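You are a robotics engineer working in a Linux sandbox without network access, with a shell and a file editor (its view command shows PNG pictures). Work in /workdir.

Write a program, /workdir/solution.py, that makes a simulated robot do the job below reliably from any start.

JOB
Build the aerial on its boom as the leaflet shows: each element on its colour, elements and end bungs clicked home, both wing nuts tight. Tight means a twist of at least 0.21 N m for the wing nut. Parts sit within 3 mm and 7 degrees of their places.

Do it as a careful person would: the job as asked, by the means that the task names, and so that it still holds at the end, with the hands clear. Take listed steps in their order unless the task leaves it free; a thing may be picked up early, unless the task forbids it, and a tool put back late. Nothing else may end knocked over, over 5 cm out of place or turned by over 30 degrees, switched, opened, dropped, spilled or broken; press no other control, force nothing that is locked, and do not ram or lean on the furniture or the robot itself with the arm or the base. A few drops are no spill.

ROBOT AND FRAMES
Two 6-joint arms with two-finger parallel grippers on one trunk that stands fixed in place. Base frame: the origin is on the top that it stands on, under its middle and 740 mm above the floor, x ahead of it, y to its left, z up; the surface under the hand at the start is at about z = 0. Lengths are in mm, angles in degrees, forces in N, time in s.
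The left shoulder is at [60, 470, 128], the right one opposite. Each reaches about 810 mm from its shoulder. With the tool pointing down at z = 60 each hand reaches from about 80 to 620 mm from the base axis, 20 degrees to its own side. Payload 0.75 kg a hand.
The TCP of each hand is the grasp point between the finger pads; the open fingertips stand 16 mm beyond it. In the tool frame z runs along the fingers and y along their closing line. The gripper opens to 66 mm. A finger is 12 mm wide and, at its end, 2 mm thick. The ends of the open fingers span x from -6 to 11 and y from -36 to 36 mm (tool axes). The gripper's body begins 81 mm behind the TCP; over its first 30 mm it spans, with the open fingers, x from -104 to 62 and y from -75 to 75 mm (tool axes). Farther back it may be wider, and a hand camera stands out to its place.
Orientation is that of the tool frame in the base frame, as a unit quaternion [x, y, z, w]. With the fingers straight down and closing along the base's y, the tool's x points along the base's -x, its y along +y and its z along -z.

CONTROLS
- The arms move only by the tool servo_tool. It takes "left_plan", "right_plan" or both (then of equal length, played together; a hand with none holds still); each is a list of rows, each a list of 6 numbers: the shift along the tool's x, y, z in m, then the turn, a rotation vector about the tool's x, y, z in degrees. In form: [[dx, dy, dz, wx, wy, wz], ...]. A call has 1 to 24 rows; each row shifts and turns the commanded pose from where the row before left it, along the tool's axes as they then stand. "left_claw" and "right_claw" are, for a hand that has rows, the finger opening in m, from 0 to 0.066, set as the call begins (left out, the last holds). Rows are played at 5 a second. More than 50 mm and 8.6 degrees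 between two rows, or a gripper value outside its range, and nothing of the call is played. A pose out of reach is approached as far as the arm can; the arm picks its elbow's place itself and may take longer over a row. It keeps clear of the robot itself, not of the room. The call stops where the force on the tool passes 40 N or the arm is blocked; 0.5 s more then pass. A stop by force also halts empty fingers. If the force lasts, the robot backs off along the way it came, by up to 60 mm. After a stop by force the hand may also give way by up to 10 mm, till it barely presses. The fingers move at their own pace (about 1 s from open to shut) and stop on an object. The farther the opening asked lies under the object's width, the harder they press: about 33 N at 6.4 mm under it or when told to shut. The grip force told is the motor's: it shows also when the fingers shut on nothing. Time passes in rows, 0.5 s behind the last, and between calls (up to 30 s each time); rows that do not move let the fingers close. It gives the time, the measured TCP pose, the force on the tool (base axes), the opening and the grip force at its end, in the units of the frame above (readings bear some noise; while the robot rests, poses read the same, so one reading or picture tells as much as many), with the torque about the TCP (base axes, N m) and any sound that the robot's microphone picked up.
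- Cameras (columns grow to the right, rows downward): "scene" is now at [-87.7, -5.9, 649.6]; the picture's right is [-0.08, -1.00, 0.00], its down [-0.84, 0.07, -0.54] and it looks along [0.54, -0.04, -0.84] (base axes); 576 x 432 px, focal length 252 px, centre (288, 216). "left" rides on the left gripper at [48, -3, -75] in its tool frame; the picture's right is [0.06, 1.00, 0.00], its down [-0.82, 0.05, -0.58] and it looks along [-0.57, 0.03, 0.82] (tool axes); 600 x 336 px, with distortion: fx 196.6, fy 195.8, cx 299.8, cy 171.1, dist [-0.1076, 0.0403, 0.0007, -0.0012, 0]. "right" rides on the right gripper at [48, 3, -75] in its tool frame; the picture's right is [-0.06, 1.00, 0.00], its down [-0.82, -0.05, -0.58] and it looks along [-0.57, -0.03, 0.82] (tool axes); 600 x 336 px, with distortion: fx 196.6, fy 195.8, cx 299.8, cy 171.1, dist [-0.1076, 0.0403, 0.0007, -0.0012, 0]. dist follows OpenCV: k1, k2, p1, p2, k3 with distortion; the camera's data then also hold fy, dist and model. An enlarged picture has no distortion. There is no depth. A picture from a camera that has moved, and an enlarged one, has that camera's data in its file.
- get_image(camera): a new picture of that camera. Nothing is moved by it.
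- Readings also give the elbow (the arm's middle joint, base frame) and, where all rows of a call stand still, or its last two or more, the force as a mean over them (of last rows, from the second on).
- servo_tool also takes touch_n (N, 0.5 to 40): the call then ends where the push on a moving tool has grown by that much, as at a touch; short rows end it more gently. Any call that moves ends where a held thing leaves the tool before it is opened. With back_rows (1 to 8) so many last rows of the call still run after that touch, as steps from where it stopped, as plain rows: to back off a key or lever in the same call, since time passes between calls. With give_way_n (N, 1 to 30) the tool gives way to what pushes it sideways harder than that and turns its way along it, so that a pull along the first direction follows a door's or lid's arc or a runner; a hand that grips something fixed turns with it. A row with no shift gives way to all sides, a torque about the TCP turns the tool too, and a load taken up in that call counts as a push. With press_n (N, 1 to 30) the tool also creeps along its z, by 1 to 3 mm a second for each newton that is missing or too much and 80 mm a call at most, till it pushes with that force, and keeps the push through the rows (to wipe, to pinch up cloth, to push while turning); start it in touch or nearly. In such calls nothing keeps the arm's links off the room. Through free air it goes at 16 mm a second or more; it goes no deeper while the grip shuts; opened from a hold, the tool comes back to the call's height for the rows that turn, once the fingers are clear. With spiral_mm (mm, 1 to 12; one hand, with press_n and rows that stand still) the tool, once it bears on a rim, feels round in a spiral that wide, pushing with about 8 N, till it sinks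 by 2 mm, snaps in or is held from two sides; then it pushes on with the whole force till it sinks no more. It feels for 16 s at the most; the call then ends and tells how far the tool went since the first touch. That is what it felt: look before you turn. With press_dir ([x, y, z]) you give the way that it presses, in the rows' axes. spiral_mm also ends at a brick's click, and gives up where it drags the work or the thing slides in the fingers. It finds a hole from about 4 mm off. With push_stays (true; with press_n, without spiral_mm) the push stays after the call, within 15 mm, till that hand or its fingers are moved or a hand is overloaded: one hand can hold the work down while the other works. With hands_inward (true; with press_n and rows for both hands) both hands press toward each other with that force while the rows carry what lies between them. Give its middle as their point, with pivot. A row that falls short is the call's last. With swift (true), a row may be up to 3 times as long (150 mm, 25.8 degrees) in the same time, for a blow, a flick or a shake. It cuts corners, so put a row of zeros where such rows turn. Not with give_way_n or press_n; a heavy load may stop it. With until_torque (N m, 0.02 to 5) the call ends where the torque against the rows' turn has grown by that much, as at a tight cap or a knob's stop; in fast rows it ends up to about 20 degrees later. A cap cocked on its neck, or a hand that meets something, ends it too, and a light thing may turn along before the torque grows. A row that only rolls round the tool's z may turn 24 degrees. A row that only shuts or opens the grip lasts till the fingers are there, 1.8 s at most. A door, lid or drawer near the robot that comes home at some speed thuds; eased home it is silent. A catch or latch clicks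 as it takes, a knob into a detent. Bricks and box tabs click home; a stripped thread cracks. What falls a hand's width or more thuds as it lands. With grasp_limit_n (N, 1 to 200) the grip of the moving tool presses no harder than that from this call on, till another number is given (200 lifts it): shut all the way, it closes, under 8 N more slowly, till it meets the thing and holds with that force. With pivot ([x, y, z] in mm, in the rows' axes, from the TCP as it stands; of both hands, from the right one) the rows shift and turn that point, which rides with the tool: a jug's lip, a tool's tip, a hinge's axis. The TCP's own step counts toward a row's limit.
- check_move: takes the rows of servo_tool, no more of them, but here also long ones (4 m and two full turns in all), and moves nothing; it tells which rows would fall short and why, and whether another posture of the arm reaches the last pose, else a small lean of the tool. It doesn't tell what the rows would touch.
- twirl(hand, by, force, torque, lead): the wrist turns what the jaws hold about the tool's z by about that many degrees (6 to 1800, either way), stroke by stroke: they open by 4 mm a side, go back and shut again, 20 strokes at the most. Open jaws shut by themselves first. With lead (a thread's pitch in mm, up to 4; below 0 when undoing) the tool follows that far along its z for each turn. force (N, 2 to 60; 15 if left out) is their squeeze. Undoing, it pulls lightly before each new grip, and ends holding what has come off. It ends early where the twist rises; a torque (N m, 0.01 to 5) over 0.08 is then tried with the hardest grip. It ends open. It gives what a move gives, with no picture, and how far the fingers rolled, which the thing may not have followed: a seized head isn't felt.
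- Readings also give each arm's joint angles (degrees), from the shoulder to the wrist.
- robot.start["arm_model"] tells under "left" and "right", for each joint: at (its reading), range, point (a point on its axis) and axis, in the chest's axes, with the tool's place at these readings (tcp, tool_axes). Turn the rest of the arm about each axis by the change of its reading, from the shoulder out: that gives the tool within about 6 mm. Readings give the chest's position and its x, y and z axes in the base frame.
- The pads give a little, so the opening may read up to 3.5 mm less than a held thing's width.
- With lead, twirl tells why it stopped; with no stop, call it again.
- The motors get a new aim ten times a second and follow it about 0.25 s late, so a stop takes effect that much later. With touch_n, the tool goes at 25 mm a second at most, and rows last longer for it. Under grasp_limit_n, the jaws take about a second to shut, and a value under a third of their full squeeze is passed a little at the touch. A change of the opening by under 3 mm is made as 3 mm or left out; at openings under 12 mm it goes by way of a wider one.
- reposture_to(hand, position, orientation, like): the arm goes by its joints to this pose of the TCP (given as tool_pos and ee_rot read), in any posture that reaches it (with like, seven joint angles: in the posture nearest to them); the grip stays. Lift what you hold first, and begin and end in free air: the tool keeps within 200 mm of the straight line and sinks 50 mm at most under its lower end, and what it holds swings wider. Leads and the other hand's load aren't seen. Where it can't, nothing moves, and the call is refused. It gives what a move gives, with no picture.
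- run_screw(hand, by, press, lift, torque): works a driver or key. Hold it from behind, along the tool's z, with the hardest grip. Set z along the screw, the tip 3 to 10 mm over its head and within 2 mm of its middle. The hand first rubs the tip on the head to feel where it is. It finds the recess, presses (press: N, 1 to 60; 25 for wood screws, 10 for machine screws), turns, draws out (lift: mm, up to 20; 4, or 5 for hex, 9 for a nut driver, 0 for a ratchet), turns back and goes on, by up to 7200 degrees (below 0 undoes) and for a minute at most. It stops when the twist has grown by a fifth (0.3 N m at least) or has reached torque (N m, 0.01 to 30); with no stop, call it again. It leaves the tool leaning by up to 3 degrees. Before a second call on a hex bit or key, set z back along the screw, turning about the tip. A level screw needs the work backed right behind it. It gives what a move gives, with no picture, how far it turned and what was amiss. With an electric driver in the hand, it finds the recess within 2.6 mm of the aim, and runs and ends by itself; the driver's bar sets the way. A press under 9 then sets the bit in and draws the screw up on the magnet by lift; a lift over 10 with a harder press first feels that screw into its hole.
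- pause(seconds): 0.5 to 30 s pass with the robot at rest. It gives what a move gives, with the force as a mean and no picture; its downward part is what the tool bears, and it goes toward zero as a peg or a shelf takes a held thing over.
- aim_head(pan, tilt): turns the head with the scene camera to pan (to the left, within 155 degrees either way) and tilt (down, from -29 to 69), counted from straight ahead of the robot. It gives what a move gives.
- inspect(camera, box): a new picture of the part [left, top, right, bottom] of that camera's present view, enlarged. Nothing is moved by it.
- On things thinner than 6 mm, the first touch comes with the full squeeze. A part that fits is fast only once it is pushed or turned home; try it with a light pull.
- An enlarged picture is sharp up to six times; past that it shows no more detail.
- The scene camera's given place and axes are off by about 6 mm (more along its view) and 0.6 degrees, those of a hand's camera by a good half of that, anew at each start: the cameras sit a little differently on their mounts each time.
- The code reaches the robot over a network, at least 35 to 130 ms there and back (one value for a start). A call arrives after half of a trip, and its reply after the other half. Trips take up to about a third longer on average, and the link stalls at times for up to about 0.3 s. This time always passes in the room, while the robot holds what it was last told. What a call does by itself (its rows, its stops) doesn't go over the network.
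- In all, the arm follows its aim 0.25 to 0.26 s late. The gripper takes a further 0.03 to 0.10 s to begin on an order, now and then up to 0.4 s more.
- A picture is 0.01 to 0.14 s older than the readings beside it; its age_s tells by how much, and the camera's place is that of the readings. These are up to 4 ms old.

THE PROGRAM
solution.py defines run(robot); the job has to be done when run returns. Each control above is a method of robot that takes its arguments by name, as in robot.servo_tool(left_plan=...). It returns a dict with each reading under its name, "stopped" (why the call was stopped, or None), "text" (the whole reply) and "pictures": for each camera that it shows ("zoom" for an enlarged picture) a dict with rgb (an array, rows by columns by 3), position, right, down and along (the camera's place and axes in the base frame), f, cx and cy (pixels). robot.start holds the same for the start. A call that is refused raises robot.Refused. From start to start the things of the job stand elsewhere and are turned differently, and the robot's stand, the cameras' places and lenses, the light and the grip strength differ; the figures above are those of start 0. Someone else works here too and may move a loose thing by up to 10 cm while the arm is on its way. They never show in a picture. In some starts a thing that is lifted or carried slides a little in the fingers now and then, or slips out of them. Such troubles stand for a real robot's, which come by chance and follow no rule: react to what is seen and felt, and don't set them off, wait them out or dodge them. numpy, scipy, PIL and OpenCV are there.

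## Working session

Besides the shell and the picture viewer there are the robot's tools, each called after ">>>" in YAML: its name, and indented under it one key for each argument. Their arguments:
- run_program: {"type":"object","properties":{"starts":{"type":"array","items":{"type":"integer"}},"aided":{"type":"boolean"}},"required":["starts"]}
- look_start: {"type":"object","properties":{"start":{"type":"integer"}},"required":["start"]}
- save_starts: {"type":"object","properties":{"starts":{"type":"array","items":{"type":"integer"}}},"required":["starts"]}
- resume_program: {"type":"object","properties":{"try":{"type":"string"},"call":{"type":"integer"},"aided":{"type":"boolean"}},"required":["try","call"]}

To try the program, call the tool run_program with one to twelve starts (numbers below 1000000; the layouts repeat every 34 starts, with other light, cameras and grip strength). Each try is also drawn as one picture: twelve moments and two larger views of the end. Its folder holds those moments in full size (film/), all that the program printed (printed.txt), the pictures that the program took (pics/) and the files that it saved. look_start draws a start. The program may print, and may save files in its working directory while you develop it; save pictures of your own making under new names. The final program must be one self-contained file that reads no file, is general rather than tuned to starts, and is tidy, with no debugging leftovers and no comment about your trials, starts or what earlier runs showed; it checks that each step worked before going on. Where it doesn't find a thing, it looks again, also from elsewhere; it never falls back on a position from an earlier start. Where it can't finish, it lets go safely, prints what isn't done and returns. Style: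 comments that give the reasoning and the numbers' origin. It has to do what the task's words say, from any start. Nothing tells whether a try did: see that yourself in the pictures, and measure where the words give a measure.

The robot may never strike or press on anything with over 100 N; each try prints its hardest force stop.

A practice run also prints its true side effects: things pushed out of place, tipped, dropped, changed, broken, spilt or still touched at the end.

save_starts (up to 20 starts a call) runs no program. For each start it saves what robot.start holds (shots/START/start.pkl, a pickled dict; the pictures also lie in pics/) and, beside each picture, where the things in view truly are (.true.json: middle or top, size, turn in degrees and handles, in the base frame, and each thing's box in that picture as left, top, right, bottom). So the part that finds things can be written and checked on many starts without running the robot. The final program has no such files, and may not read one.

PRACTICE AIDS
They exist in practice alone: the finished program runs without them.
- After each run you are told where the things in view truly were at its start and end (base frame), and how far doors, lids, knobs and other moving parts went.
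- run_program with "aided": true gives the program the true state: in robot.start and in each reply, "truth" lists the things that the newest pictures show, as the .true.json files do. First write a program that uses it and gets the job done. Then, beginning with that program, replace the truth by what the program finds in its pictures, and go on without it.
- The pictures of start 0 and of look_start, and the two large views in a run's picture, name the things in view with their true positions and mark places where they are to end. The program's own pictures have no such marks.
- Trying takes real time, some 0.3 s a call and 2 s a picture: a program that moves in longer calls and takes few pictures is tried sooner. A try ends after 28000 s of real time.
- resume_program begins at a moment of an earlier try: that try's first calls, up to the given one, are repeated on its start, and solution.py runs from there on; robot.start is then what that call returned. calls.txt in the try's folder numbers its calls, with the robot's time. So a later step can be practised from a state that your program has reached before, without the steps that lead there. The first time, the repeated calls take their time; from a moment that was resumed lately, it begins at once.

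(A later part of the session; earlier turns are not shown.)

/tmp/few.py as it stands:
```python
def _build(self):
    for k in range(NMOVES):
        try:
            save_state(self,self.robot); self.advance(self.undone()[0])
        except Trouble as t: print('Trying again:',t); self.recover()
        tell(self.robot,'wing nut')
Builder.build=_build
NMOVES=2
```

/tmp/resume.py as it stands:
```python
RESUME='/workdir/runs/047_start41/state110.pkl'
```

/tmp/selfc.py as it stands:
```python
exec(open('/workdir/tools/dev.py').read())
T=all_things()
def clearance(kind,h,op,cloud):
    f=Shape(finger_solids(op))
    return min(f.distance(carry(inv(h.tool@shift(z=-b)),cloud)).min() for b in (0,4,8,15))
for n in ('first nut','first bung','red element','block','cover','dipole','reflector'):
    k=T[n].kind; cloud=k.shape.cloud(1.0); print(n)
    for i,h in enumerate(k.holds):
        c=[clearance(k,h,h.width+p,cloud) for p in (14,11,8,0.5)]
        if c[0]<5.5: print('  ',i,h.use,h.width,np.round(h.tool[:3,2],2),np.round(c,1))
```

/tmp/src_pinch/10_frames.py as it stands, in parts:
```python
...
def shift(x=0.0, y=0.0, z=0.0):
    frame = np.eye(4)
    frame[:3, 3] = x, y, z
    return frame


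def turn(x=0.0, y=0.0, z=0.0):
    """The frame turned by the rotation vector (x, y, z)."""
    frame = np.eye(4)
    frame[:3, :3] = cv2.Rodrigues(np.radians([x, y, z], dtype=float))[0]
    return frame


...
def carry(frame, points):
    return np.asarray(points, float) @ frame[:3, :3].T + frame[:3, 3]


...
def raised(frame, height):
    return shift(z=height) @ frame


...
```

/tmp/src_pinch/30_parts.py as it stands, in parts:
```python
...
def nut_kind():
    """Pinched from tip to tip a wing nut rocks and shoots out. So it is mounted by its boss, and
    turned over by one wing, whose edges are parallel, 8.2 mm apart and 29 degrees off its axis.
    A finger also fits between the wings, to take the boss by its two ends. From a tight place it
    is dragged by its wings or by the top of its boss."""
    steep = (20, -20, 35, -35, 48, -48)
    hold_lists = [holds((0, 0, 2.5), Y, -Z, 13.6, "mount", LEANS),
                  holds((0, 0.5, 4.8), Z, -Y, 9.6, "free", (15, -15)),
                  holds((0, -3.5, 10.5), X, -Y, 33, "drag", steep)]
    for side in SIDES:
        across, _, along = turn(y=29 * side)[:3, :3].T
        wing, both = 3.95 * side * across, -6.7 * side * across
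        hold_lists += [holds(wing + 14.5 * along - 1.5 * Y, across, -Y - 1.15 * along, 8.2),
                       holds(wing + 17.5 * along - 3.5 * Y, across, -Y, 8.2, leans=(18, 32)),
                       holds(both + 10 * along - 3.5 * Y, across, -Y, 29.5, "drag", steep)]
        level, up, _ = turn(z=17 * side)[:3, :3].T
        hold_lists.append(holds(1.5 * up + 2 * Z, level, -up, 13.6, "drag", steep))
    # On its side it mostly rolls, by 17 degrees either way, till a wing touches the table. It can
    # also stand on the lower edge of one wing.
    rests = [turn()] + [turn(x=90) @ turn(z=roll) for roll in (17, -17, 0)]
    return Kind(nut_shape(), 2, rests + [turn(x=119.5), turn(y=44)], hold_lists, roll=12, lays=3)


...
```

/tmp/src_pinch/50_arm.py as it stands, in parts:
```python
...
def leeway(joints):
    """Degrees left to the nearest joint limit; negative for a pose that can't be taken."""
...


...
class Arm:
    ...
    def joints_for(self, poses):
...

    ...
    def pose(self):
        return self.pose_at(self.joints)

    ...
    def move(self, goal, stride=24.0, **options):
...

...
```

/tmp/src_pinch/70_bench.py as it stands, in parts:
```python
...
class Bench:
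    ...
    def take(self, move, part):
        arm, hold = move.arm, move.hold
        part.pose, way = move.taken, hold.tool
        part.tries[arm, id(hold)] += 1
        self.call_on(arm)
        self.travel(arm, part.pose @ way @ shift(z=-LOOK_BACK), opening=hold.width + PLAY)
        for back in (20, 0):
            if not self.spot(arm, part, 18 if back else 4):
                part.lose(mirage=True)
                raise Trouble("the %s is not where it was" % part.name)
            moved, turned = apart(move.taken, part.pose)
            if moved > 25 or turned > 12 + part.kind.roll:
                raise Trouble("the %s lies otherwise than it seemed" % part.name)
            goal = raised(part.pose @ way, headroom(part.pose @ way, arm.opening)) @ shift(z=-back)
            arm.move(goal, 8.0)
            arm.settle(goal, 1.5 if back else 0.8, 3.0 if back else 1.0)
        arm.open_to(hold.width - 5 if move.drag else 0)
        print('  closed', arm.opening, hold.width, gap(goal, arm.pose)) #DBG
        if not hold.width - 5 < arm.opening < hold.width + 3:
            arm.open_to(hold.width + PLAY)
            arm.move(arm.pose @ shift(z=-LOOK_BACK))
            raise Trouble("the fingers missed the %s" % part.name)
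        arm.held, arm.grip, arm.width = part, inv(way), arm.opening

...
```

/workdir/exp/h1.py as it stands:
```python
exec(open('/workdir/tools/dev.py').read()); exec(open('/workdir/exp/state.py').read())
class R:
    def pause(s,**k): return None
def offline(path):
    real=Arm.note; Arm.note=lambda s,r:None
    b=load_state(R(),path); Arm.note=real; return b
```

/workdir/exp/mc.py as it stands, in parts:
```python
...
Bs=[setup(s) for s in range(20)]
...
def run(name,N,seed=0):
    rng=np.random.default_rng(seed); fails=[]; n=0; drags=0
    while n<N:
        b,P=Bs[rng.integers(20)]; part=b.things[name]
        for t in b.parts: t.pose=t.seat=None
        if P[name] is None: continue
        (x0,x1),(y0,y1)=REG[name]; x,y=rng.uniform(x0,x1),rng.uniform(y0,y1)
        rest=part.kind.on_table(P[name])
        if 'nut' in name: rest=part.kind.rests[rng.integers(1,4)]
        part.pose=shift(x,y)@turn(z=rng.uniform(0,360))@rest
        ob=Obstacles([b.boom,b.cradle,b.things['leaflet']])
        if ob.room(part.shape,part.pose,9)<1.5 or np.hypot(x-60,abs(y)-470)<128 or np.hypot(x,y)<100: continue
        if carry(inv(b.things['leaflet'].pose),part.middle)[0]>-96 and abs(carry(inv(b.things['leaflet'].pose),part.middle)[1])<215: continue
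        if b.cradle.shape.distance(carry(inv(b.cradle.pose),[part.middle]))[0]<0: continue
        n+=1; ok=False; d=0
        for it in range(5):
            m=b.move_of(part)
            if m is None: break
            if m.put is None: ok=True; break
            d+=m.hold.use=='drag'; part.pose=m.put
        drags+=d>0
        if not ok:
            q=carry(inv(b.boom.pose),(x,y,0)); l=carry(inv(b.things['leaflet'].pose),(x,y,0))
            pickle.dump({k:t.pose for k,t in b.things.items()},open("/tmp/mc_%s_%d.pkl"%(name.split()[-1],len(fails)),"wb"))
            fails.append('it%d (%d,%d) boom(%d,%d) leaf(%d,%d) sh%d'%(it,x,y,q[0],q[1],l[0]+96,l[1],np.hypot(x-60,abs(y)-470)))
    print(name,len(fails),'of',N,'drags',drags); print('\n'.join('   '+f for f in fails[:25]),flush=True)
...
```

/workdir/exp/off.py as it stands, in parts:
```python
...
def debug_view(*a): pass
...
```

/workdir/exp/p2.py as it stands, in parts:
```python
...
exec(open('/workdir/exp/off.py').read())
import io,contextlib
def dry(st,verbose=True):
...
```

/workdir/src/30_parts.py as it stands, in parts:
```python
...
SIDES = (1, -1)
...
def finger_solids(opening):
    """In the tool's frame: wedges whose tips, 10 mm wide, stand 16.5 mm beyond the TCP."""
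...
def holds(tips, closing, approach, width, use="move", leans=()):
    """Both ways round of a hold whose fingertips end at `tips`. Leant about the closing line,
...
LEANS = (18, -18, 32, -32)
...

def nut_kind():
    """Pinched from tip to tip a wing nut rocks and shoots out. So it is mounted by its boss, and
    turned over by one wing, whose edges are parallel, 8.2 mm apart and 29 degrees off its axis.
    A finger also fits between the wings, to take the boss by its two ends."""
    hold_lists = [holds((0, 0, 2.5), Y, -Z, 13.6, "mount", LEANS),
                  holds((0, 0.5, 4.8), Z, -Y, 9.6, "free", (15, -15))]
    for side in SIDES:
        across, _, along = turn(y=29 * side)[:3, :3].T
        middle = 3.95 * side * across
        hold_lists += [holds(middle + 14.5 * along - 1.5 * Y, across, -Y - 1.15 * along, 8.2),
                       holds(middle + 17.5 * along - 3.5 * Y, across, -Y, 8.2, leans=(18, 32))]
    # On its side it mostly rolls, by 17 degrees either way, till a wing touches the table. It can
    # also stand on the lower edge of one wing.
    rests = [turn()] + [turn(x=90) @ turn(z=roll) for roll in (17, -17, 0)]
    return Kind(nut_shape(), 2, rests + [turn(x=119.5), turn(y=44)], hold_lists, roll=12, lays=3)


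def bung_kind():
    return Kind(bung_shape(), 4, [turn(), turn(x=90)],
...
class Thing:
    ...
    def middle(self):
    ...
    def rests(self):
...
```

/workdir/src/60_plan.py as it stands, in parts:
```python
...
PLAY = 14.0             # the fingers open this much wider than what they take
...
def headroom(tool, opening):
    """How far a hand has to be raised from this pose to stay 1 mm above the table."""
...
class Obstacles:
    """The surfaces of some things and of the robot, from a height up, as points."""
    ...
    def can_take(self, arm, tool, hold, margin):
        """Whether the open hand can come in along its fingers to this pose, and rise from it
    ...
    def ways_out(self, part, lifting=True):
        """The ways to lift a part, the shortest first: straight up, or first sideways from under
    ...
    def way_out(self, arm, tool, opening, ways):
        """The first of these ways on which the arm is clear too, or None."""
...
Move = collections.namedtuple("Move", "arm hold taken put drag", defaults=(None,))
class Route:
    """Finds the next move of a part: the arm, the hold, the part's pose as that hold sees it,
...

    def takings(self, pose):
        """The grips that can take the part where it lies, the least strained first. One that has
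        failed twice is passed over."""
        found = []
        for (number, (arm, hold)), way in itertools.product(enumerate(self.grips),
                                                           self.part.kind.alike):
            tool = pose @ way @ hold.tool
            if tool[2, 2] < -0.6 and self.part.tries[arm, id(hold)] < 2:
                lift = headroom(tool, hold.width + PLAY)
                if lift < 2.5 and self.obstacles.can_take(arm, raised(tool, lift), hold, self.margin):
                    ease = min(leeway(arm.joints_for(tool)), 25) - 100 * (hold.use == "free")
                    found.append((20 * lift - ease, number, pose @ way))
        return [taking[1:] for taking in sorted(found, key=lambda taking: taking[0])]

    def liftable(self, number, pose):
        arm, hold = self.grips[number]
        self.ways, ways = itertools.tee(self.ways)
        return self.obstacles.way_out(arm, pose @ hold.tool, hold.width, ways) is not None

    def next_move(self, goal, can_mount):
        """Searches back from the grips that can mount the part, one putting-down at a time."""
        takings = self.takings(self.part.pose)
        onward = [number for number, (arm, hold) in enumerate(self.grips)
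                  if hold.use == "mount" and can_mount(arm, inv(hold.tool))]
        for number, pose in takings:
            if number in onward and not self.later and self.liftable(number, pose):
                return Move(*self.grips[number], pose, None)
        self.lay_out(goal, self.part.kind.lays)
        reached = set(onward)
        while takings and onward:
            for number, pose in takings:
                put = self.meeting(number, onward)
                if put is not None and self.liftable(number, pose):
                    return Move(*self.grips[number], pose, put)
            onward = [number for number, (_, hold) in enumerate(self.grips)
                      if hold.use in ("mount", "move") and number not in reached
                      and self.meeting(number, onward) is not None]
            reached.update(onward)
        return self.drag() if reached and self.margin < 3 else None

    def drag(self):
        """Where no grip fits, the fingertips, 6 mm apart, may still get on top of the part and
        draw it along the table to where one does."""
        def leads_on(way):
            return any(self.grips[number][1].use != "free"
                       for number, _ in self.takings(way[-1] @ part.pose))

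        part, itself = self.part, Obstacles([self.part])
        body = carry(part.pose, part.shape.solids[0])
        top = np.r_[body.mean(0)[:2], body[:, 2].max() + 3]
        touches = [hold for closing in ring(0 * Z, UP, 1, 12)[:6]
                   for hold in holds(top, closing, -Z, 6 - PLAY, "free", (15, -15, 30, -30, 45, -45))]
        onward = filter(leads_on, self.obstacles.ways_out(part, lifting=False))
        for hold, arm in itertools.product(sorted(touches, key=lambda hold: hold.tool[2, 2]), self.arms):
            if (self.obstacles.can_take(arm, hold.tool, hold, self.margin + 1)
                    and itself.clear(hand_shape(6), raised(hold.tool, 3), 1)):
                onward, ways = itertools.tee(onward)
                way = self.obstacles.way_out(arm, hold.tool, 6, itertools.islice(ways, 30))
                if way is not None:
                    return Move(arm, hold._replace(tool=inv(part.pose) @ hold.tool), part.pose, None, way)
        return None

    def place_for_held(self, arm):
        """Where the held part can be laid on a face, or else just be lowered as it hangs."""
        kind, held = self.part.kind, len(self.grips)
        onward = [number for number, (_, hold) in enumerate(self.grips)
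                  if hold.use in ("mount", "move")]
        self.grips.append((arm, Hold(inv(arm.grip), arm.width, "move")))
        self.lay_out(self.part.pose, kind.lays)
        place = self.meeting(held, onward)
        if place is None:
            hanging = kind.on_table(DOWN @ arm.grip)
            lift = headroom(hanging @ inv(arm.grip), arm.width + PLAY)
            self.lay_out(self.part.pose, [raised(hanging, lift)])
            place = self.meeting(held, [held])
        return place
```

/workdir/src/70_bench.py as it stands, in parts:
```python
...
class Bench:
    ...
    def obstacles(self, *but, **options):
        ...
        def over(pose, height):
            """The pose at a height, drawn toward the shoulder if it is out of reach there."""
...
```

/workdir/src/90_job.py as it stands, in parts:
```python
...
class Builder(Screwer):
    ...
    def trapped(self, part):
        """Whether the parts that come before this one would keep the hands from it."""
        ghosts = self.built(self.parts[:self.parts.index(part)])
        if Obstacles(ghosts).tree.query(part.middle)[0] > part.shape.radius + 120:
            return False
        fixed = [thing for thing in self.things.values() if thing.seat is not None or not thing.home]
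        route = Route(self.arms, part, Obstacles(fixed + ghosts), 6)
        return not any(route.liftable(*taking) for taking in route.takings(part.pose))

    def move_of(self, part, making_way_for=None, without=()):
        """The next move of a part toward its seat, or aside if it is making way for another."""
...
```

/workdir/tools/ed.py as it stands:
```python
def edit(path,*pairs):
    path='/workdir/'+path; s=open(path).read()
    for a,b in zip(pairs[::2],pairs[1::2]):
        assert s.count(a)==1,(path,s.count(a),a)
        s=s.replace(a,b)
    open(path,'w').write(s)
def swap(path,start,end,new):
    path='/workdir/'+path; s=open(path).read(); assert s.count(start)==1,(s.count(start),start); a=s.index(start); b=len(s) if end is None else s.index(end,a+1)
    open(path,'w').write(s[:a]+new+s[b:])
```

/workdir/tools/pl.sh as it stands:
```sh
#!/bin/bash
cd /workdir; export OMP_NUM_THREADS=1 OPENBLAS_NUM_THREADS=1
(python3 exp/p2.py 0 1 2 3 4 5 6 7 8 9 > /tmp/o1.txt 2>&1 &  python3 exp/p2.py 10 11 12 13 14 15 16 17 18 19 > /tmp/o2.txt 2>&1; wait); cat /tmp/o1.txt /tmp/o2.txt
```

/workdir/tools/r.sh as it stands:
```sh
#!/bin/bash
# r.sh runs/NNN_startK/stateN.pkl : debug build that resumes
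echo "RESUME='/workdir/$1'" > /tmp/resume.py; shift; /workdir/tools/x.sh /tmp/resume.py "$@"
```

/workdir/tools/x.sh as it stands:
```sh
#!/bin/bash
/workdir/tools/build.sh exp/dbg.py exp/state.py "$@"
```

View /tmp/s.png

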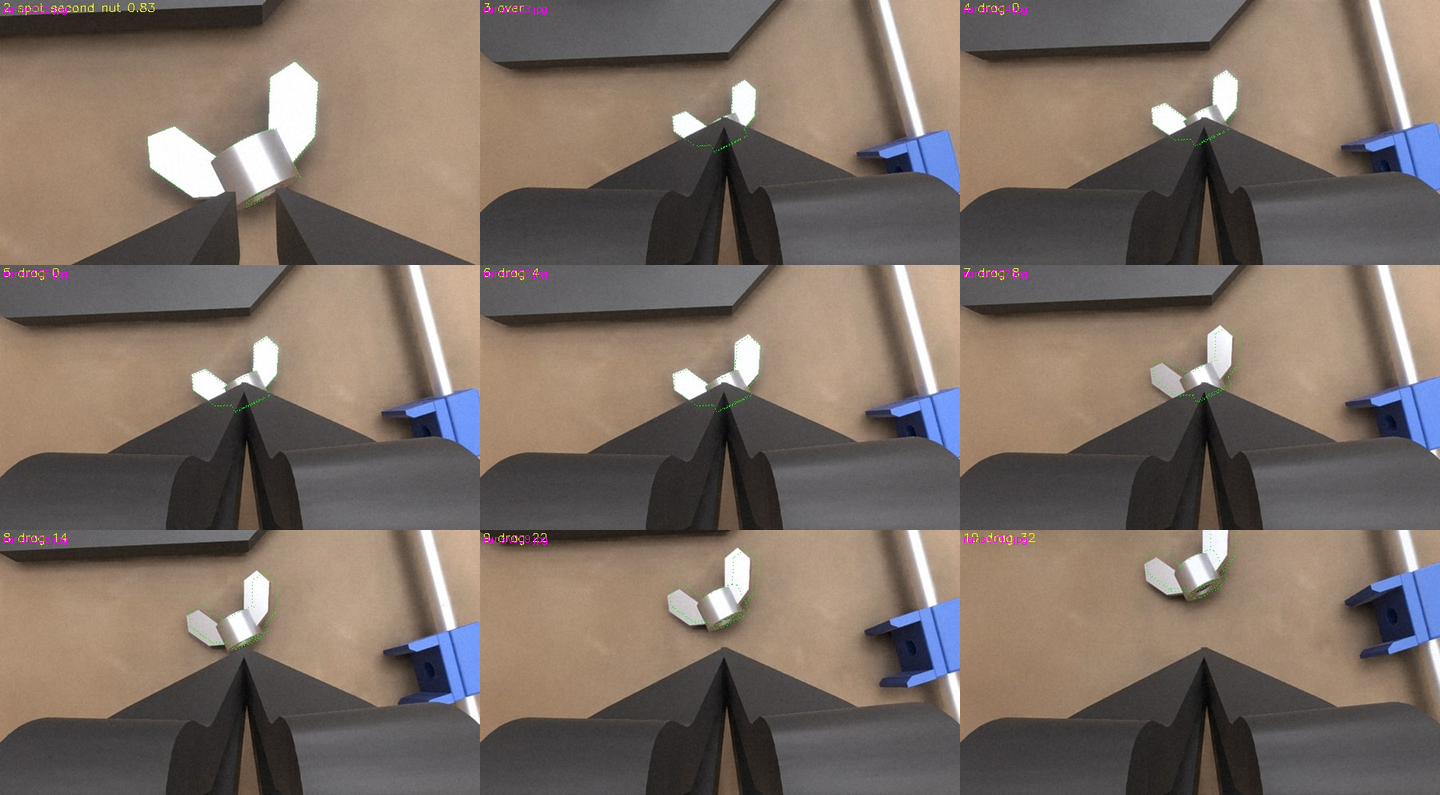

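```bash
cd /workdir && cp /tmp/src_pinch/*.py src/ && python3 - <<'E'
import sys; sys.path.insert(0,'/workdir/tools')
from ed import *
edit('src/30_parts.py','''        level, up, _ = turn(z=17 * side)[:3, :3].T
        hold_lists.append(holds(1.5 * up + 2 * Z, level, -up, 13.6, "drag", steep))
''','','''    is dragged by its wings or by the top of its boss."""''','''    is dragged by both wings."""''')
edit('src/70_bench.py','hold.width - 5 if move.drag','hold.width - 4 if move.drag')
E
sed -i 's/NMOVES=2/NMOVES=3/' /tmp/few.py; tools/r.sh runs/047_start37/state111.pkl /tmp/few.py
```

```text
2648 solution.py
```

>>> resume_program:
  try: "047_start37"
  call: 111
  aided: true

```text
start 37: the program ran to its end; ended at 420 s after 88 calls; force stops 0; side effects: none; picture: runs/057_start37/film.png
truly, at the start (base frame, mm): 
truly, at the end (base frame, mm): loop dipole middle [428.0, 387.0, 9.0], turned -76.0 degrees; brass matching block middle [214.0, -50.0, 9.0], turned -90.0 degrees; orange rain cover middle [57.0, -231.0, 11.0], turned 148.0 degrees; three-rod reflector middle [368.0, 261.0, 42.0], turned -94.0 degrees; red element middle [313.0, -491.0, 9.0], turned -98.0 degrees; yellow element middle [296.0, -314.0, 9.0], turned 161.0 degrees; green element middle [428.0, -240.0, 9.0], turned 6.0 degrees; blue element middle [618.0, -402.0, 9.0], turned -108.0 degrees; white element middle [371.0, -582.0, 9.0], turned -53.0 degrees; wing nut middle [125.0, -94.0, 7.0], turned 32.0 degrees; wing nut middle [183.0, 70.0, 7.0], turned 0.0 degrees; black end bung middle [274.0, 130.0, 12.0], turned -53.0 degrees; black end bung middle [274.0, -139.0, 9.0], turned -179.0 degrees; electric cross screwdriver middle [368.0, 819.0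, 159.0], turned 0.0 degrees; way bar (green end pushed in: it drives in; red: o middle [368.0, 814.0, 108.0], slid to 5.0 (shut -5.0, open 5.0); electric cross screwdriver shaft middle [368.0, 820.0, 55.0], turned to -0.0 degrees (shut 0.0, open 360.0)
truly, parts that move: way bar (green end pushed in: it drives in; red: o slides from -5 (shut) to 5 (open) mm: 5 at the start, 5 to 5 on the way, 5 at the end; electric cross screwdriver shaft turns from 0 (shut) to 360 (open) degrees: -0 at the start, -0 to -0 on the way, -0 at the end
STATE 112 wall 4 cpu 3 sim 257
[v1]  slide 0.82 [ 0.17 -0.33 -0.06  0.01 -0.    0.01] 0.0
MOVE 121 second nut right 25 drag [342. -35.   7.] [296. -19.]
[v2]  spot second nut 0.9 [-0.24 -0.13  1.38  3.5   0.08  1.08]
[v3]  spot second nut 0.84 [ 0.37  0.04 -0.53 -2.64  0.3  -0.06]
  closed 31.6 33 [0.1  1.34 0.84 0.26 0.13 0.06]
  dragged [ 2.73 -1.46 -2.52 -0.43 -0.29 -0.17] 31.6 None
[v4]  spot second nut 0.69 [  0.01   1.94  -0.75 -16.93   3.29   0.92]
STATE 137 wall 39 cpu 8 sim 300
[v5]  slide 0.81 [ 0.16 -0.32 -0.06  0.01 -0.    0.01] 0.0
MOVE 146 second nut left 10 free [308. -19.   7.] [170.  79.]
[v6]  spot second nut 0.69 [-0.66  0.84  0.83 -2.29  0.36 -0.36]
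[v7]  spot second nut 0.81 [-0.01  0.21  0.05  0.59 -0.08  0.05]
  closed 8.5 9.6 [-0.18 -0.13  0.65 -0.02  0.07  0.09]
[v8]  grip second nut 0.82 [ 1.33  0.19  0.86 -0.19  1.26  0.63] 8.5
[v9]  grip second nut 0.62 [ 0.08  0.04 -0.24 -0.4   0.17 -0.32] 8.5
[v10]  spot second nut 0.7 [-0.48 -1.44  2.76  0.01  1.52  0.02]
STATE 165 wall 84 cpu 13 sim 351
[v11]  slide 0.81 [ 0.17 -0.32 -0.06  0.01 -0.    0.01] 0.0
MOVE 174 first bung right 11 move [ 276. -139.   12.] [ 260. -128.]
[v12]  spot first bung 0.86 [ 0.19  0.9  -0.77  0.07  0.19 -0.03]
[v13]  spot first bung 0.88 [ 0.03 -0.11  0.19  0.01  0.3   0.19]
  closed 15.9 17 [-0.9  -0.39  0.09 -0.22 -0.18 -0.26]
[v14]  grip first bung 0.88 [ 0.7  -0.14  0.68  0.21  0.1   0.09] 15.9
[v15]  grip first bung 0.79 [-0.33  0.06  0.21 -0.13 -0.6  -0.1 ] 15.9
[v16]  spot first bung 0.83 [ 1.45  0.39 -0.99  0.42 -0.01  1.02]
   TRUTH wing nut [125.0, -94.0, 7.0] 32.0 90 {'foot_top_z': [0.0, 14.0]}
   TRUTH wing nut [183.0, 70.0, 7.0] 0.0 90 {'foot_top_z': [-5.0, 18.0]}
STATE 199 wall 135 cpu 18 sim 420
Not done: first bung, second bung, red element, yellow element, green element, blue element, white element, dipole, block, cover, reflector, first nut, second nut
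```

```bash
cd /workdir && tools/r.sh runs/047_start41/state110.pkl /tmp/few.py
```

```text
2648 solution.py
```

>>> resume_program:
  try: "047_start41"
  call: 110
  aided: true

```text
start 41: the program ran to its end; ended at 460 s after 117 calls; force stops 0; side effects: none; picture: runs/058_start41/film.png
truly, at the start (base frame, mm): 
truly, at the end (base frame, mm): 
ung 0.82 [-0.15 -0.36 -0.01  0.24  0.28  0.15]
  closed 15.8 17 [-0.28 -0.49 -0.89  0.13  0.07 -0.11]
[v8]  grip first bung 0.84 [-0.96 -0.01 -0.58 -0.06 -0.23  0.01] 15.8
[v9]  grip first bung 0.88 [ 0.39  0.04 -0.44 -0.01  0.89  0.  ] 15.8
[v10]  spot first bung 0.9 [-0.99  0.73  0.95  0.23  0.19  0.21]
STATE 165 wall 80 cpu 12 sim 348
[v11]  slide 0.83 [ 0.1   0.13 -0.04 -0.   -0.    0.  ] 0.0
MOVE 174 first bung right 0 mount [259.  71.   9.] mount
[v12]  spot first bung 0.87 [-0.21  0.02 -0.19 -0.02 -0.01 -0.19]
[v13]  spot first bung 0.87 [0.23 0.   0.42 0.04 0.04 0.04]
  closed 15.8 17 [ 0.03  0.41 -1.57  0.1  -0.24  0.04]
[v14]  grip first bung 0.87 [ 0.25 -0.03 -0.37 -0.01 -1.71  0.04] 15.8
[v15]  grip first bung 0.85 [ 0.3   0.08 -1.21 -0.07  0.91  0.11] 15.8
  aerial 0.88 [-0.    0.18 -0.15] [ 0.04 -0.    0.15]
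[v16]  boom 0.89 [-0.    0.18 -0.18] [ 0.07 -0.    0.16]
  aerial 0.78 [1.37 0.21 1.14] [0.12 0.03 0.07]
[v17]  boom 0.79 [1.49 0.21 1.28] [0.19 0.05 0.09]
  in 25 [-1.09 -0.89 -1.81] [ 0.2 -0.1 -0.5]
  in 22 [-0.94  0.5   0.87] [-1.5 -1.6 -0.5]
  in 19 [0.36 0.74 0.68] [-1.4 -1.8 -0.2]
  aerial 0.89 [-0.5   0.37  1.03] [0.02 0.05 0.01]
[v18]  boom 0.9 [-0.39  0.37  1.18] [0.03 0.07 0.02]
  in 16 [ 0.9  -1.06  1.17] [-1.3 -3.  -0.5]
  in 13 [-1.16  0.1  -1.75] [-0.9 -1.1 -1.3]
  in 10.5 [0.67 0.89 0.69] [-0.2  0.7 -0.1]
  in 8 [-0.36 -0.74 -0.74] [-1.1 -1.1 -1.2]
  push 4 [-0.72 -6.99 -0.63  0.32  0.33  0.07] [-0.07 -0.41  0.1  -0.   -0.17 -0.  ] [-1.13 -5.94 -2.21] [1.61 4.12 5.56] False
  push 7 [-0.29 -5.6   0.46  0.4   0.26  0.24] [-0.09 -0.4   0.5   0.   -0.01  0.17] [ -2.58 -11.41  -1.75] [ 1.34 10.35 -1.63] False
  push 10 [-0.28 -4.8   0.84  0.64  0.17  0.08] [-0.03 -0.61  0.55 -0.16 -0.    0.16] [ -1.13 -14.47  -2.6 ] [ 1.9  12.04  6.38] False
  push 13 [ 0.31 -4.4   1.34  0.63  0.17 -0.25] [ 0.14 -0.51  0.73 -0.24  0.09  0.16] [ -2.35 -18.57  -3.27] [-0.38 17.97  7.04] False
  push 16 [ 0.53 -3.4   1.93  0.8   0.17 -0.24] [ 0.21 -0.61  0.91 -0.32  0.18  0.16] [ -1.38 -21.48  -1.29] [-0.62 21.82  3.43] False
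  push 19 [-0.13 -0.1   2.91  1.28  0.16 -0.24] [ 0.08 -1.12  1.17 -0.48  0.19  0.15] [ -1.32 -23.54  -2.74] [ 0.52 24.39  5.24] True
  aerial 0.8 [-0.47  1.22  0.62] [-0.06 -0.01  0.16]
[v19]  boom 0.78 [-0.45  1.2   0.72] [-0.05 -0.01  0.15]
STATE 227 wall 177 cpu 18 sim 460
Not done: second bung, red element, yellow element, green element, blue element, white element, dipole, block, cover, reflector, first nut, second nut
```

```bash
cd /workdir && head -14 runs/058_start41/printed.txt | cut -c1-170; cat /tmp/pl.txt | grep -o "^[0-9]* [0-9]* moves [0-9]*s\|[^ ]*FAIL[a-z ]*\|[^ ]*![a-z]*\|LOOP\|[^ ]*D>[^ ]*\|[^ ]*\[[0-9]*s\]" | tr '\n' ' '; tail -5 /tmp/o2.txt | cut -c1-300
```

```text
STATE 111 wall 4 cpu 3 sim 258
[v1]  slide 0.83 [ 0.1   0.13 -0.04 -0.   -0.    0.  ] 0.0
MOVE 120 second nut right 27 drag [ 185. -431.    7.] [ 274. -427.]
[v2]  spot second nut 0.69 [ 0.7   0.3   2.09 -0.21  0.18  0.55]
[v3]  spot second nut 0.84 [-0.32 -0.01  0.37 -0.25 -0.4   0.02]
  closed 31.6 33 [ 0.13 -0.43  0.01 -0.31 -0.27 -0.  ]
  dragged [-1.42 -2.11 -2.33  0.03  0.59  0.  ] 31.6 None
[v4]  spot second nut 0.68 [ -0.59   2.22  -0.38 -14.16  -6.52   0.06]
STATE 135 wall 39 cpu 7 sim 300
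[v5]  slide 0.83 [ 0.09  0.14 -0.03 -0.   -0.    0.  ] 0.0
MOVE 143 first bung right 10 move [213. 220.  12.] [272.  70.]
[v6]  spot first bung 0.89 [-0.61  0.96  1.73 -0.06  0.28 -0.07]
[v7]  spot first bung 0.82 [-0.15 -0.36 -0.01  0.24  0.28  0.15]
  closed 15.8 17 [-0.28 -0.49 -0.89  0.13  0.07 -0.11]
0 29 moves 31s 1 26 moves 26s 2 25 moves 25s 3 27 moves 34s 1nu:r52~D>(309,-9) 4 27 moves 31s 5 28 moves 36s 6 30 moves 34s 7 29 moves 37s 2nu:r63~D>(267,-444) 8 28 moves 34s 9 27 moves 31s            ~~~~~~~~~^^^^^^^^^^^^^^^^^^^^^^^^^^^^^^^^^^^^^^^^^^^^^^^^^^^^^^^^^^^^^^^^^^
  File "/workdir/src/50_arm.py", line 122, in play
    reply = self.note(self.robot.servo_tool(**options))
                      ^^^^^^^^^^
AttributeError: 'Arm' object has no attribute 'robot'
```

```bash
cd /workdir && sed -i 's/^import io,contextlib/Builder.look_closely=lambda s,p:None/' exp/p2.py && timeout 570 tools/pl.sh > /tmp/pl.txt; cat /tmp/pl.txt | grep -o "^[0-9]* [0-9]* moves [0-9]*s\|[^ ]*FAIL[a-z ]*\|[^ ]*![a-z]*\|LOOP\|[^ ]*D>[^ ]*\|[^ ]*\[[0-9]*s\]" | tr '\n' ' '
```

```text
0 29 moves 28s 1 26 moves 28s 2 25 moves 29s 3 27 moves 32s 1nu:l27~D>(309,-9) 4 27 moves 29s 5 28 moves 32s 6 30 moves 31s 7 29 moves 35s 2nu:r27~D>(267,-444) 8 28 moves 30s 9 27 moves 28s 10 24 moves 314s 2nu:r32>(410,-340)[66s] 1bu:r10>(296,-120)[52s] 1bu:r0*[51s] 2bu:r10>(236,-60)[39s] 2bu:l5*[37s] red:r10>(470,-410)[25s] red:r0*[25s] FAIL no hand can get at the first nut  11 29 moves 30s 12 26 moves 22s 13 26 moves 25s 14 25 moves 22s 15 29 moves 33s 16 25 moves 21s 17 26 moves 27s 18 25 moves 23s 19 27 moves 21s 
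```

```bash
cd /workdir && grep "^10 " /tmp/pl.txt; cat > /tmp/why.py <<'E'
exec(open('/workdir/exp/mc.py').read().split("if __name__")[0])
b,P=Bs[10]
for k,p in P.items(): b.things[k].pose=p
part=b.things['first nut']
for t in b.things.values(): print(t.name,None if t.pose is None else t.middle.round())
print('axis',part.pose[:3,2],'x',part.pose[:3,0])
for name,ob in (('all',Obstacles([t for t in b.things.values() if t is not part])),('fixed',Obstacles([b.boom,b.cradle,b.things['leaflet']])),('none',Obstacles([]))):
    r=Route(b.arms,part,ob,.5)
    print(name,'takings',[(r.grips[k][0].side[0],k%len(part.kind.holds),r.liftable(k,p)) for k,p in r.takings(part.pose)],'drags',[(r.grips[k][0].side[0],k%len(part.kind.holds)) for k,p in r.takings(part.pose,True)])
print(b.trapped(part))
E
python3 /tmp/why.py; grep -n "MOVE.*nut" runs/047_start44/printed.txt
```

```text
10 24 moves 314s blo:r0>(200,-170) cov:r0>(230,-290) 2nu:r32>(410,-340)[66s] 1bu:r10>(296,-120)[52s] 1bu:r0*[51s] 2bu:r10>(236,-60)[39s] 2bu:l5*[37s] red:r10>(470,-410)[25s] red:r0*[25s] yel:r11>(260,-500) yel:r0* gre:r10>(470,-410) gre:r0* blu:r10>(470,-500) blu:r0* whi:r12>(254,-399) whi:r11>(260,-410) whi:r0* dip:l0* blo:r0* cov:r0* ref:l5* FAIL no hand can get at the first nut 2nu:r30>(200,-80) 2nu:l0*
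first bung [ 293. -115.   12.]
second bung [225. -48.  12.]
red element [ 479. -434.    9.]
yellow element [ 286. -549.    9.]
green element [ 506. -278.    9.]
blue element [ 478. -501.    9.]
white element [ 250. -399.    9.]
dipole [459. 286.   9.]
block [434. -98.   8.]
cover [ 430. -185.   11.]
reflector [306. 424.  42.]
first nut [436. -21.   6.]
second nut [ 453. -240.    7.]
boom [368. -57.  56.]
cradle [368. -57.  21.]
leaflet [651. -77. 132.]
axis [-0.84 -0.21 -0.49] x [ 0.25 -0.97  0.  ]
all takings [] drags [('r', 18), ('r', 25)]
fixed takings [] drags [('r', 18), ('r', 25)]
none takings [('r', 10, True), ('r', 13, True), ('l', 14, True), ('r', 11, True), ('r', 14, True), ('l', 13, True), ('r', 12, True), ('r', 15, True)] drags [('r', 18), ('r', 25), ('r', 16), ('r', 23), ('l', 16), ('l', 23)]
True
46:MOVE 153 second nut right 17 move [439. -26.   7.] [208.  45.]
366:MOVE 920 first nut right 14 free [ 462. -244.    7.] [ 470. -341.]
376:MOVE 945 first nut right 14 free [ 464. -245.    8.] [ 470. -341.]
387:MOVE 975 first nut right 10 move [ 470. -350.    8.] [ 410. -410.]
398:MOVE 1003 first nut right 0 mount [ 409. -409.   10.] mount
456:MOVE 1278 second nut left 30 move [203.  42.  10.] [178.  35.]
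466:MOVE 1307 second nut left 28 move [170.  39.   9.] [170.  70.]
476:MOVE 1338 second nut left 0 mount [170.  70.  10.] mount
492:MOVE 1372 second nut left 0 mount [260. 190.  11.] mount
508:MOVE 1404 second nut left 0 mount [261. 190.  11.] mount
```

```bash
cd /workdir && python3 - <<'E'
import sys; sys.path.insert(0,'/workdir/tools')
from ed import *
swap('src/60_plan.py','    def takings(self, pose','    def liftable(self','''    def takings(self, pose, margin, dragging=False):
        """The grips that can take the part at this pose, the least strained first. One that has
        failed twice is passed over."""
        found = []
        for (number, (arm, hold)), way in itertools.product(enumerate(self.grips),
                                                           self.part.kind.alike):
            tool = pose @ way @ hold.tool
            if (tool[2, 2] < -0.6 and (hold.use == "drag") == dragging
                    and self.part.tries[arm, id(hold)] < 2):
                lift = headroom(tool, hold.width + PLAY)
                if lift < 2.5 and self.obstacles.can_take(arm, raised(tool, lift), hold, margin):
                    ease = min(leeway(arm.joints_for(tool)), 25) - 100 * (hold.use == "free")
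                    found.append((20 * lift - ease, number, pose @ way))
        return [taking[1:] for taking in sorted(found, key=lambda taking: taking[0])]

''')
swap('src/60_plan.py','    def drag(self):','    def place_for_held','''    def drag(self):
        """A move along the table, to where a hand has ample room to take the part."""
        ways = itertools.islice(self.obstacles.ways_out(self.part, lifting=False), 150)
        onward = (way for way in ways if self.takings(way[-1] @ self.part.pose, 12))
        for number, pose in self.takings(self.part.pose, self.margin, dragging=True):
            (arm, hold), (onward, ways) = self.grips[number], itertools.tee(onward)
            way = self.obstacles.way_out(arm, pose @ hold.tool, hold.width, itertools.islice(ways, 20))
            if way is not None:
                return Move(arm, hold, pose, way[-1] @ pose, way)
        return None

''')
edit('src/60_plan.py','takings = self.takings(self.part.pose)','takings = self.takings(self.part.pose, self.margin)')
edit('src/90_job.py','route.takings(part.pose))','route.takings(part.pose, 6))')
E
export OMP_NUM_THREADS=1 OPENBLAS_NUM_THREADS=1; sed -i 's/rng.integers(1,4)/rng.integers(1,5)/' exp/mc.py; (timeout 560 python3 exp/mc.py 300 "second nut" > /tmp/m1.txt 2>&1 & timeout 560 python3 exp/p2.py 10 3 7 8 > /tmp/m2.txt 2>&1; wait); cat /tmp/m1.txt /tmp/m2.txt
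```

```text
second nut 6 of 300 drags 14
   it0 (188,-500) boom(538,-138) leaf(-345,-554) sh132
   it0 (516,-62) boom(101,190) leaf(-17,-116) sh611
   it0 (409,-219) boom(216,42) leaf(-123,-271) sh429
   it0 (206,-451) boom(352,-160) leaf(-327,-364) sh147
   it0 (193,-441) boom(466,-129) leaf(-338,-488) sh136
   it0 (187,-545) boom(434,-182) leaf(-392,-467) sh148
10 28 moves 27s blo:r0>(200,-170) cov:r0>(230,-290) 1nu:r18~D>(518,-46) 1nu:r13f>(170,49) 2nu:r32>(410,-340) 1bu:r10>(296,-120) 1bu:r0* 2bu:r10>(240,-43) 2bu:l5* red:r10>(470,-410) red:r0* yel:r11>(260,-500) yel:r0* gre:r10>(470,-410) gre:r0* blu:r10>(470,-500) blu:r0* whi:r12>(254,-399) whi:r11>(260,-410) whi:r0* dip:l0* blo:r0* cov:r0* ref:l5* 1nu:r31>(200,-50) 1nu:r0* 2nu:r30>(200,-80) 2nu:l0*
3 27 moves 28s blo:r0>(230,-50) 1nu:l27~D>(309,-9) 1nu:r54>(177,35) 1bu:r11>(296,-150) 1bu:r0* ref:l5>(470,234) 2bu:l10>(260,117) 2bu:l5* red:r10>(320,-470) red:r0* yel:r10>(260,-290) yel:r0* gre:r20f~>(506,-279) gre:r11>(500,-290) gre:r0* blu:r10>(500,-350) blu:r0* whi:r0* dip:l0* blo:l0* cov:r0>(230,-80) cov:l0* ref:l0* 1nu:l53>(170,70) 1nu:l0* 2nu:r31>(140,-80) 2nu:l0*
7 29 moves 33s blo:r0>(170,40) 2nu:r27~D>(267,-444) 1bu:r10>(272,40) 1bu:r0* 2bu:l10>(163,-60) 2bu:l0* red:r11>(380,-350) red:r0* yel:r12>(434,-159) yel:r10>(410,-350) yel:r0* gre:r12>(242,-260) gre:r10>(230,-260) gre:r0* blu:r21f>(219,-356) blu:r11>(230,-350) blu:r0* whi:r10>(470,-230) whi:r0* dip:l0~* blo:l0* cov:r0>(110,-110) cov:l0* ref:l0* 1nu:r53>(110,-110) 1nu:l0* 2nu:r57>(255,-432) 2nu:r52>(110,-110) 2nu:l0*
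8 28 moves 29s gre:r28f~>(210,-104) blo:r0>(410,-20) 1nu:r10f>(440,-220) 1bu:l10>(103,-90) 1bu:r0* 2bu:l12>(170,40) 2bu:l10>(170,142) 2bu:l0* red:r10>(320,-500) red:r0* yel:r15>(99,-254) yel:r11>(110,-260) yel:r0* gre:r10>(140,-260) gre:r0* blu:r10>(440,-410) blu:r0* whi:r12>(392,-320) whi:r11>(380,-320) whi:r0* dip:l0* blo:r0* cov:r0* ref:l0* 1nu:r30>(380,-320) 1nu:r0* 2nu:r31>(110,-80) 2nu:l0*
```

```bash
cd /workdir && sed -i 's/holds((0, 0.5, 4.8), Z, -Y, 9.6, "free", (15, -15)),/holds((0, 0.5, 4.8), Z, -Y, 9.6, "free", LEANS),/' src/30_parts.py && python3 /tmp/selfc.py | head -12; cat > /tmp/foot.py <<'E'
exec(open('/workdir/exp/mc.py').read().split("if __name__")[0])
b,P=Bs[7]; part=b.things['second nut']
ob=Obstacles([b.boom,b.cradle,b.things['leaflet']])
for sh in (128,140,155):
  for k in (1,2,3,4):
    s=''
    for yaw in range(0,360,10):
        part.pose=shift(60+sh,-470)@turn(z=yaw)@part.kind.rests[k]
        r=Route(b.arms,part,ob,.5)
        s+='T' if r.takings(part.pose,.5) else 'd' if r.takings(part.pose,.5,True) else '.'
    print(sh,k,s)
E
python3 /tmp/foot.py
```

```text
first nut
   10 free 9.6 [ 0. -1.  0.] [2.4 2.  1.3 0.2]
   11 free 9.6 [ 0.31 -0.95  0.  ] [ 1.4  0.9  0.6 -0.6]
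   12 free 9.6 [-0.31 -0.95  0.  ] [ 1.9  1.4  1.  -0.3]
   13 free 9.6 [ 0.53 -0.85  0.  ] [ 0.3 -0.2 -0.5 -1.5]
   14 free 9.6 [-0.53 -0.85  0.  ] [ 0.9  0.5  0.  -1.1]
   15 free 9.6 [ 0. -1.  0.] [2.4 2.  1.3 0.2]
   16 free 9.6 [ 0.31 -0.95  0.  ] [ 1.9  1.4  1.  -0.3]
   17 free 9.6 [-0.31 -0.95  0.  ] [ 1.4  0.9  0.6 -0.6]
   18 free 9.6 [ 0.53 -0.85  0.  ] [ 0.9  0.5  0.  -1.1]
   19 free 9.6 [-0.53 -0.85  0.  ] [ 0.3 -0.2 -0.5 -1.5]
   34 move 8.2 [-0.37 -0.66 -0.66] [2.8 2.5 1.9 0.2]
128 1 .TTTTTTTTTTTTTTTTTTTTTTTT...........
128 2 TTTTTTTTTTTTTTTTTT............TTTTTT
128 3 TTTTTTTTTTTTTTTTTTTTTTTdddddddddTTTT
128 4 TTTTTTTTdddTTTTTTTTTT.............TT
140 1 TTTTTTTTTTTTTTTTTTTTTTTTTT..........
140 2 TTTTTTTTTTTTTTTTTTT...........TTTTTT
140 3 TTTTTTTTTTTTTTTTTTTTTTTTdddddddTTTTT
140 4 TTTTTTTTTTTTTTTTTTTTTT...........TTT
155 1 TTTTTTTTTTTTTTTTTTTTTTTTTT.......T.T
155 2 TTTTTTTTTTTTTTTTTTTT.T.......TTTTTTT
155 3 TTTTTTTTTTTTTTTTTTTTTTTTTdddddTTTTTT
155 4 TTTTTTTTTTTTTTTTTTTTTTTdddddddddTTTT
```

```bash
cd /workdir && python3 - <<'E'
import sys; sys.path.insert(0,'/workdir/tools')
from ed import *
swap('src/30_parts.py','def nut_kind():','    # On its side it mostly rolls','''def nut_kind():
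    """Pinched from tip to tip a wing nut rocks and shoots out, so that is only for dragging it.
    It is mounted by its boss, and turned over by one wing, whose edges are parallel, 8.2 mm apart
    and 29 degrees off its axis. A finger also fits between the wings, to take the boss's ends."""
    steep = (20, -20, 35, -35, 48, -48)
    hold_lists = [holds((0, 0, 2.5), Y, -Z, 13.6, "mount", LEANS),
                  holds((0, 0.5, 4.8), Z, -Y, 9.6, "free", (15, -15)),
                  holds((0, -3.5, 10.5), X, -Y, 33, "drag", steep)]
    for side in SIDES:
        across, _, along = turn(y=29 * side)[:3, :3].T
        middle = 3.95 * side * across
        hold_lists += [holds(middle + 14.5 * along - 1.5 * Y, across, -Y - 1.15 * along, 8.2),
                       holds(middle + 17.5 * along - 3.5 * Y, across, -Y, 8.2, leans=(18, 32))]
        for lean in steep:      # if it has rolled, the fingers' lowest corner goes to the low tip
            level, up, ahead = (turn(z=17 * side) @ turn(x=lean))[:3, :3].T
            corner = carry(turn(z=17 * side), (0, -6, 12.5))
            hold_lists.append(holds(corner - 5 * np.sign(lean) * ahead, level, -up, 32.5, "drag"))
''')
E
python3 /tmp/foot.py; python3 - <<'E'
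exec(open('/workdir/tools/dev.py').read())
k=nut_kind()
for i,h in enumerate(k.holds):
    if h.width==32.5:
        for r in (1,2):
            t=k.rests[r]@h.tool
            if abs(t[2,1])<.05:
                c=np.array(finger_solids(32.5)[0][0]); w=carry(t,c); j=w[:,2].argmin(); print(i,r,carry(h.tool,c[j]).round(1),w[j,2].round(1),end=' | ')
E
```

```text
128 1 .TTTTTTTTTTTTddTTTTTTTTdddddddddd...
128 2 TTTTddTTTTTTTTTTTT....ddddddddddTTTT
128 3 TTTTTTTTTTTTTTTTTTT...ddddddddddd...
128 4 .......ddddd........................
140 1 TTTTTTTTTTTTTTTTTTTTTTTTdddddddddd..
140 2 TTTTTTTTTTTTTTTTTTT..ddddddddddTTTTT
140 3 TTTTTTTTTTTTTTTTTTTT.ddddddddddddd.T
140 4 .TTTTTTdTdTdTTTTTT..................
155 1 TTTTTTTTTTTTTTTTTTTTTTTTTddddddddddT
155 2 TTTTTTTTTTTTTTTTTTTTddddddddddTTTTTT
155 3 TTTTTTTTTTTTTTTTTTTTdTdddddddddddTdT
155 4 TTTTTTTTTTTTTTTTTTTT...ddddddddd...T
38 2 [17.4 -0.9 12.4] 0.8 | 39 2 [-13.9 -10.5  12.5] 0.8 | 40 2 [17.4 -1.  12.5] 0.8 | 41 2 [-13.9 -10.5  12.6] 0.8 | 42 2 [17.4 -0.9 12.4] 0.9 | 43 2 [-13.9 -10.5  12.5] 0.8 | 44 2 [17.4 -1.  12.5] 0.8 | 45 2 [-13.9 -10.5  12.6] 0.9 | 46 2 [17.4 -0.9 12.4] 0.9 | 47 2 [-13.9 -10.5  12.5] 0.8 | 48 2 [17.4 -1.  12.5] 0.8 | 49 2 [-13.9 -10.4  12.6] 0.9 | 58 1 [ 13.9 -10.5  12.4] 0.8 | 59 1 [-17.4  -1.   12.5] 0.8 | 60 1 [ 13.9 -10.5  12.5] 0.8 | 61 1 [-17.4  -0.9  12.6] 0.8 | 62 1 [ 13.9 -10.5  12.4] 0.9 | 63 1 [-17.4  -1.   12.5] 0.8 | 64 1 [ 13.9 -10.5  12.5] 0.8 | 65 1 [-17.4  -0.9  12.6] 0.9 | 66 1 [ 13.9 -10.4  12.4] 0.9 | 67 1 [-17.4  -1.   12.5] 0.8 | 68 1 [ 13.9 -10.5  12.5] 0.8 | 69 1 [-17.4  -0.9  12.6] 0.9 | 
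```

```bash
cd /workdir && sed -i 's/NMOVES=3/NMOVES=1/' /tmp/few.py; tools/r.sh runs/047_start41/state165.pkl /tmp/few.py; cat > /tmp/why.py <<'E'
exec(open('/workdir/exp/h1.py').read())
for f in ('047_start41/state165','055_start41/state158','056_start41/state142'):
    b=offline('/workdir/runs/%s.pkl'%f); nut=b.things['second nut']
    if nut.pose is None: continue
    m=b.move_of(nut); print(f,nut.middle,nut.pose[:3,0],m and (m.hold.use,m.hold.width,m.put[:2,3]))
E
python3 /tmp/why.py
```

```text
2647 solution.py
047_start41/state165 [ 171.26 -422.16    6.8 ] [-0.02 -0.96 -0.29] ('drag', 32.5, array([ 274.27, -456.55]))
056_start41/state142 [ 185.86 -430.23    9.2 ] [ 0.4  -0.92 -0.01] ('drag', 33, array([ 274.16, -426.63]))
```

>>> resume_program:
  try: "047_start41"
  call: 165
  aided: true

```text
start 41: the program ran to its end; ended at 392 s after 28 calls; force stops 0; side effects: none; picture: runs/059_start41/film.png
truly, at the start (base frame, mm): 
truly, at the end (base frame, mm): 
STATE 166 wall 52 cpu 3 sim 348
[v1]  slide 0.83 [ 0.1   0.14 -0.04 -0.   -0.    0.  ] 0.0
MOVE 175 second nut right 49 drag [ 171. -422.    7.] [ 274. -457.]
[v2]  spot second nut 0.77 [ 0.92  0.11  2.   -0.46  0.15  0.4 ]
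[v3]  spot second nut 0.81 [-0.08 -0.26  0.1   0.08 -0.32 -0.14]
  closed 30.4 32.5 [ 0.17 -0.03  0.99  0.02 -0.08  0.05]
  dragged [-89.87  32.2   -0.61  -0.14   0.11  -0.05] 27.0 stopped in row 6 (right hand): the held thing left the tool; the commanded pose is now the measured one
[v4]  spot second nut 0.75 [-6.85  2.21 -1.54  0.85  0.35 11.37]
STATE 193 wall 81 cpu 7 sim 392
Not done: first bung, second bung, red element, yellow element, green element, blue element, white element, dipole, block, cover, reflector, first nut, second nut
```

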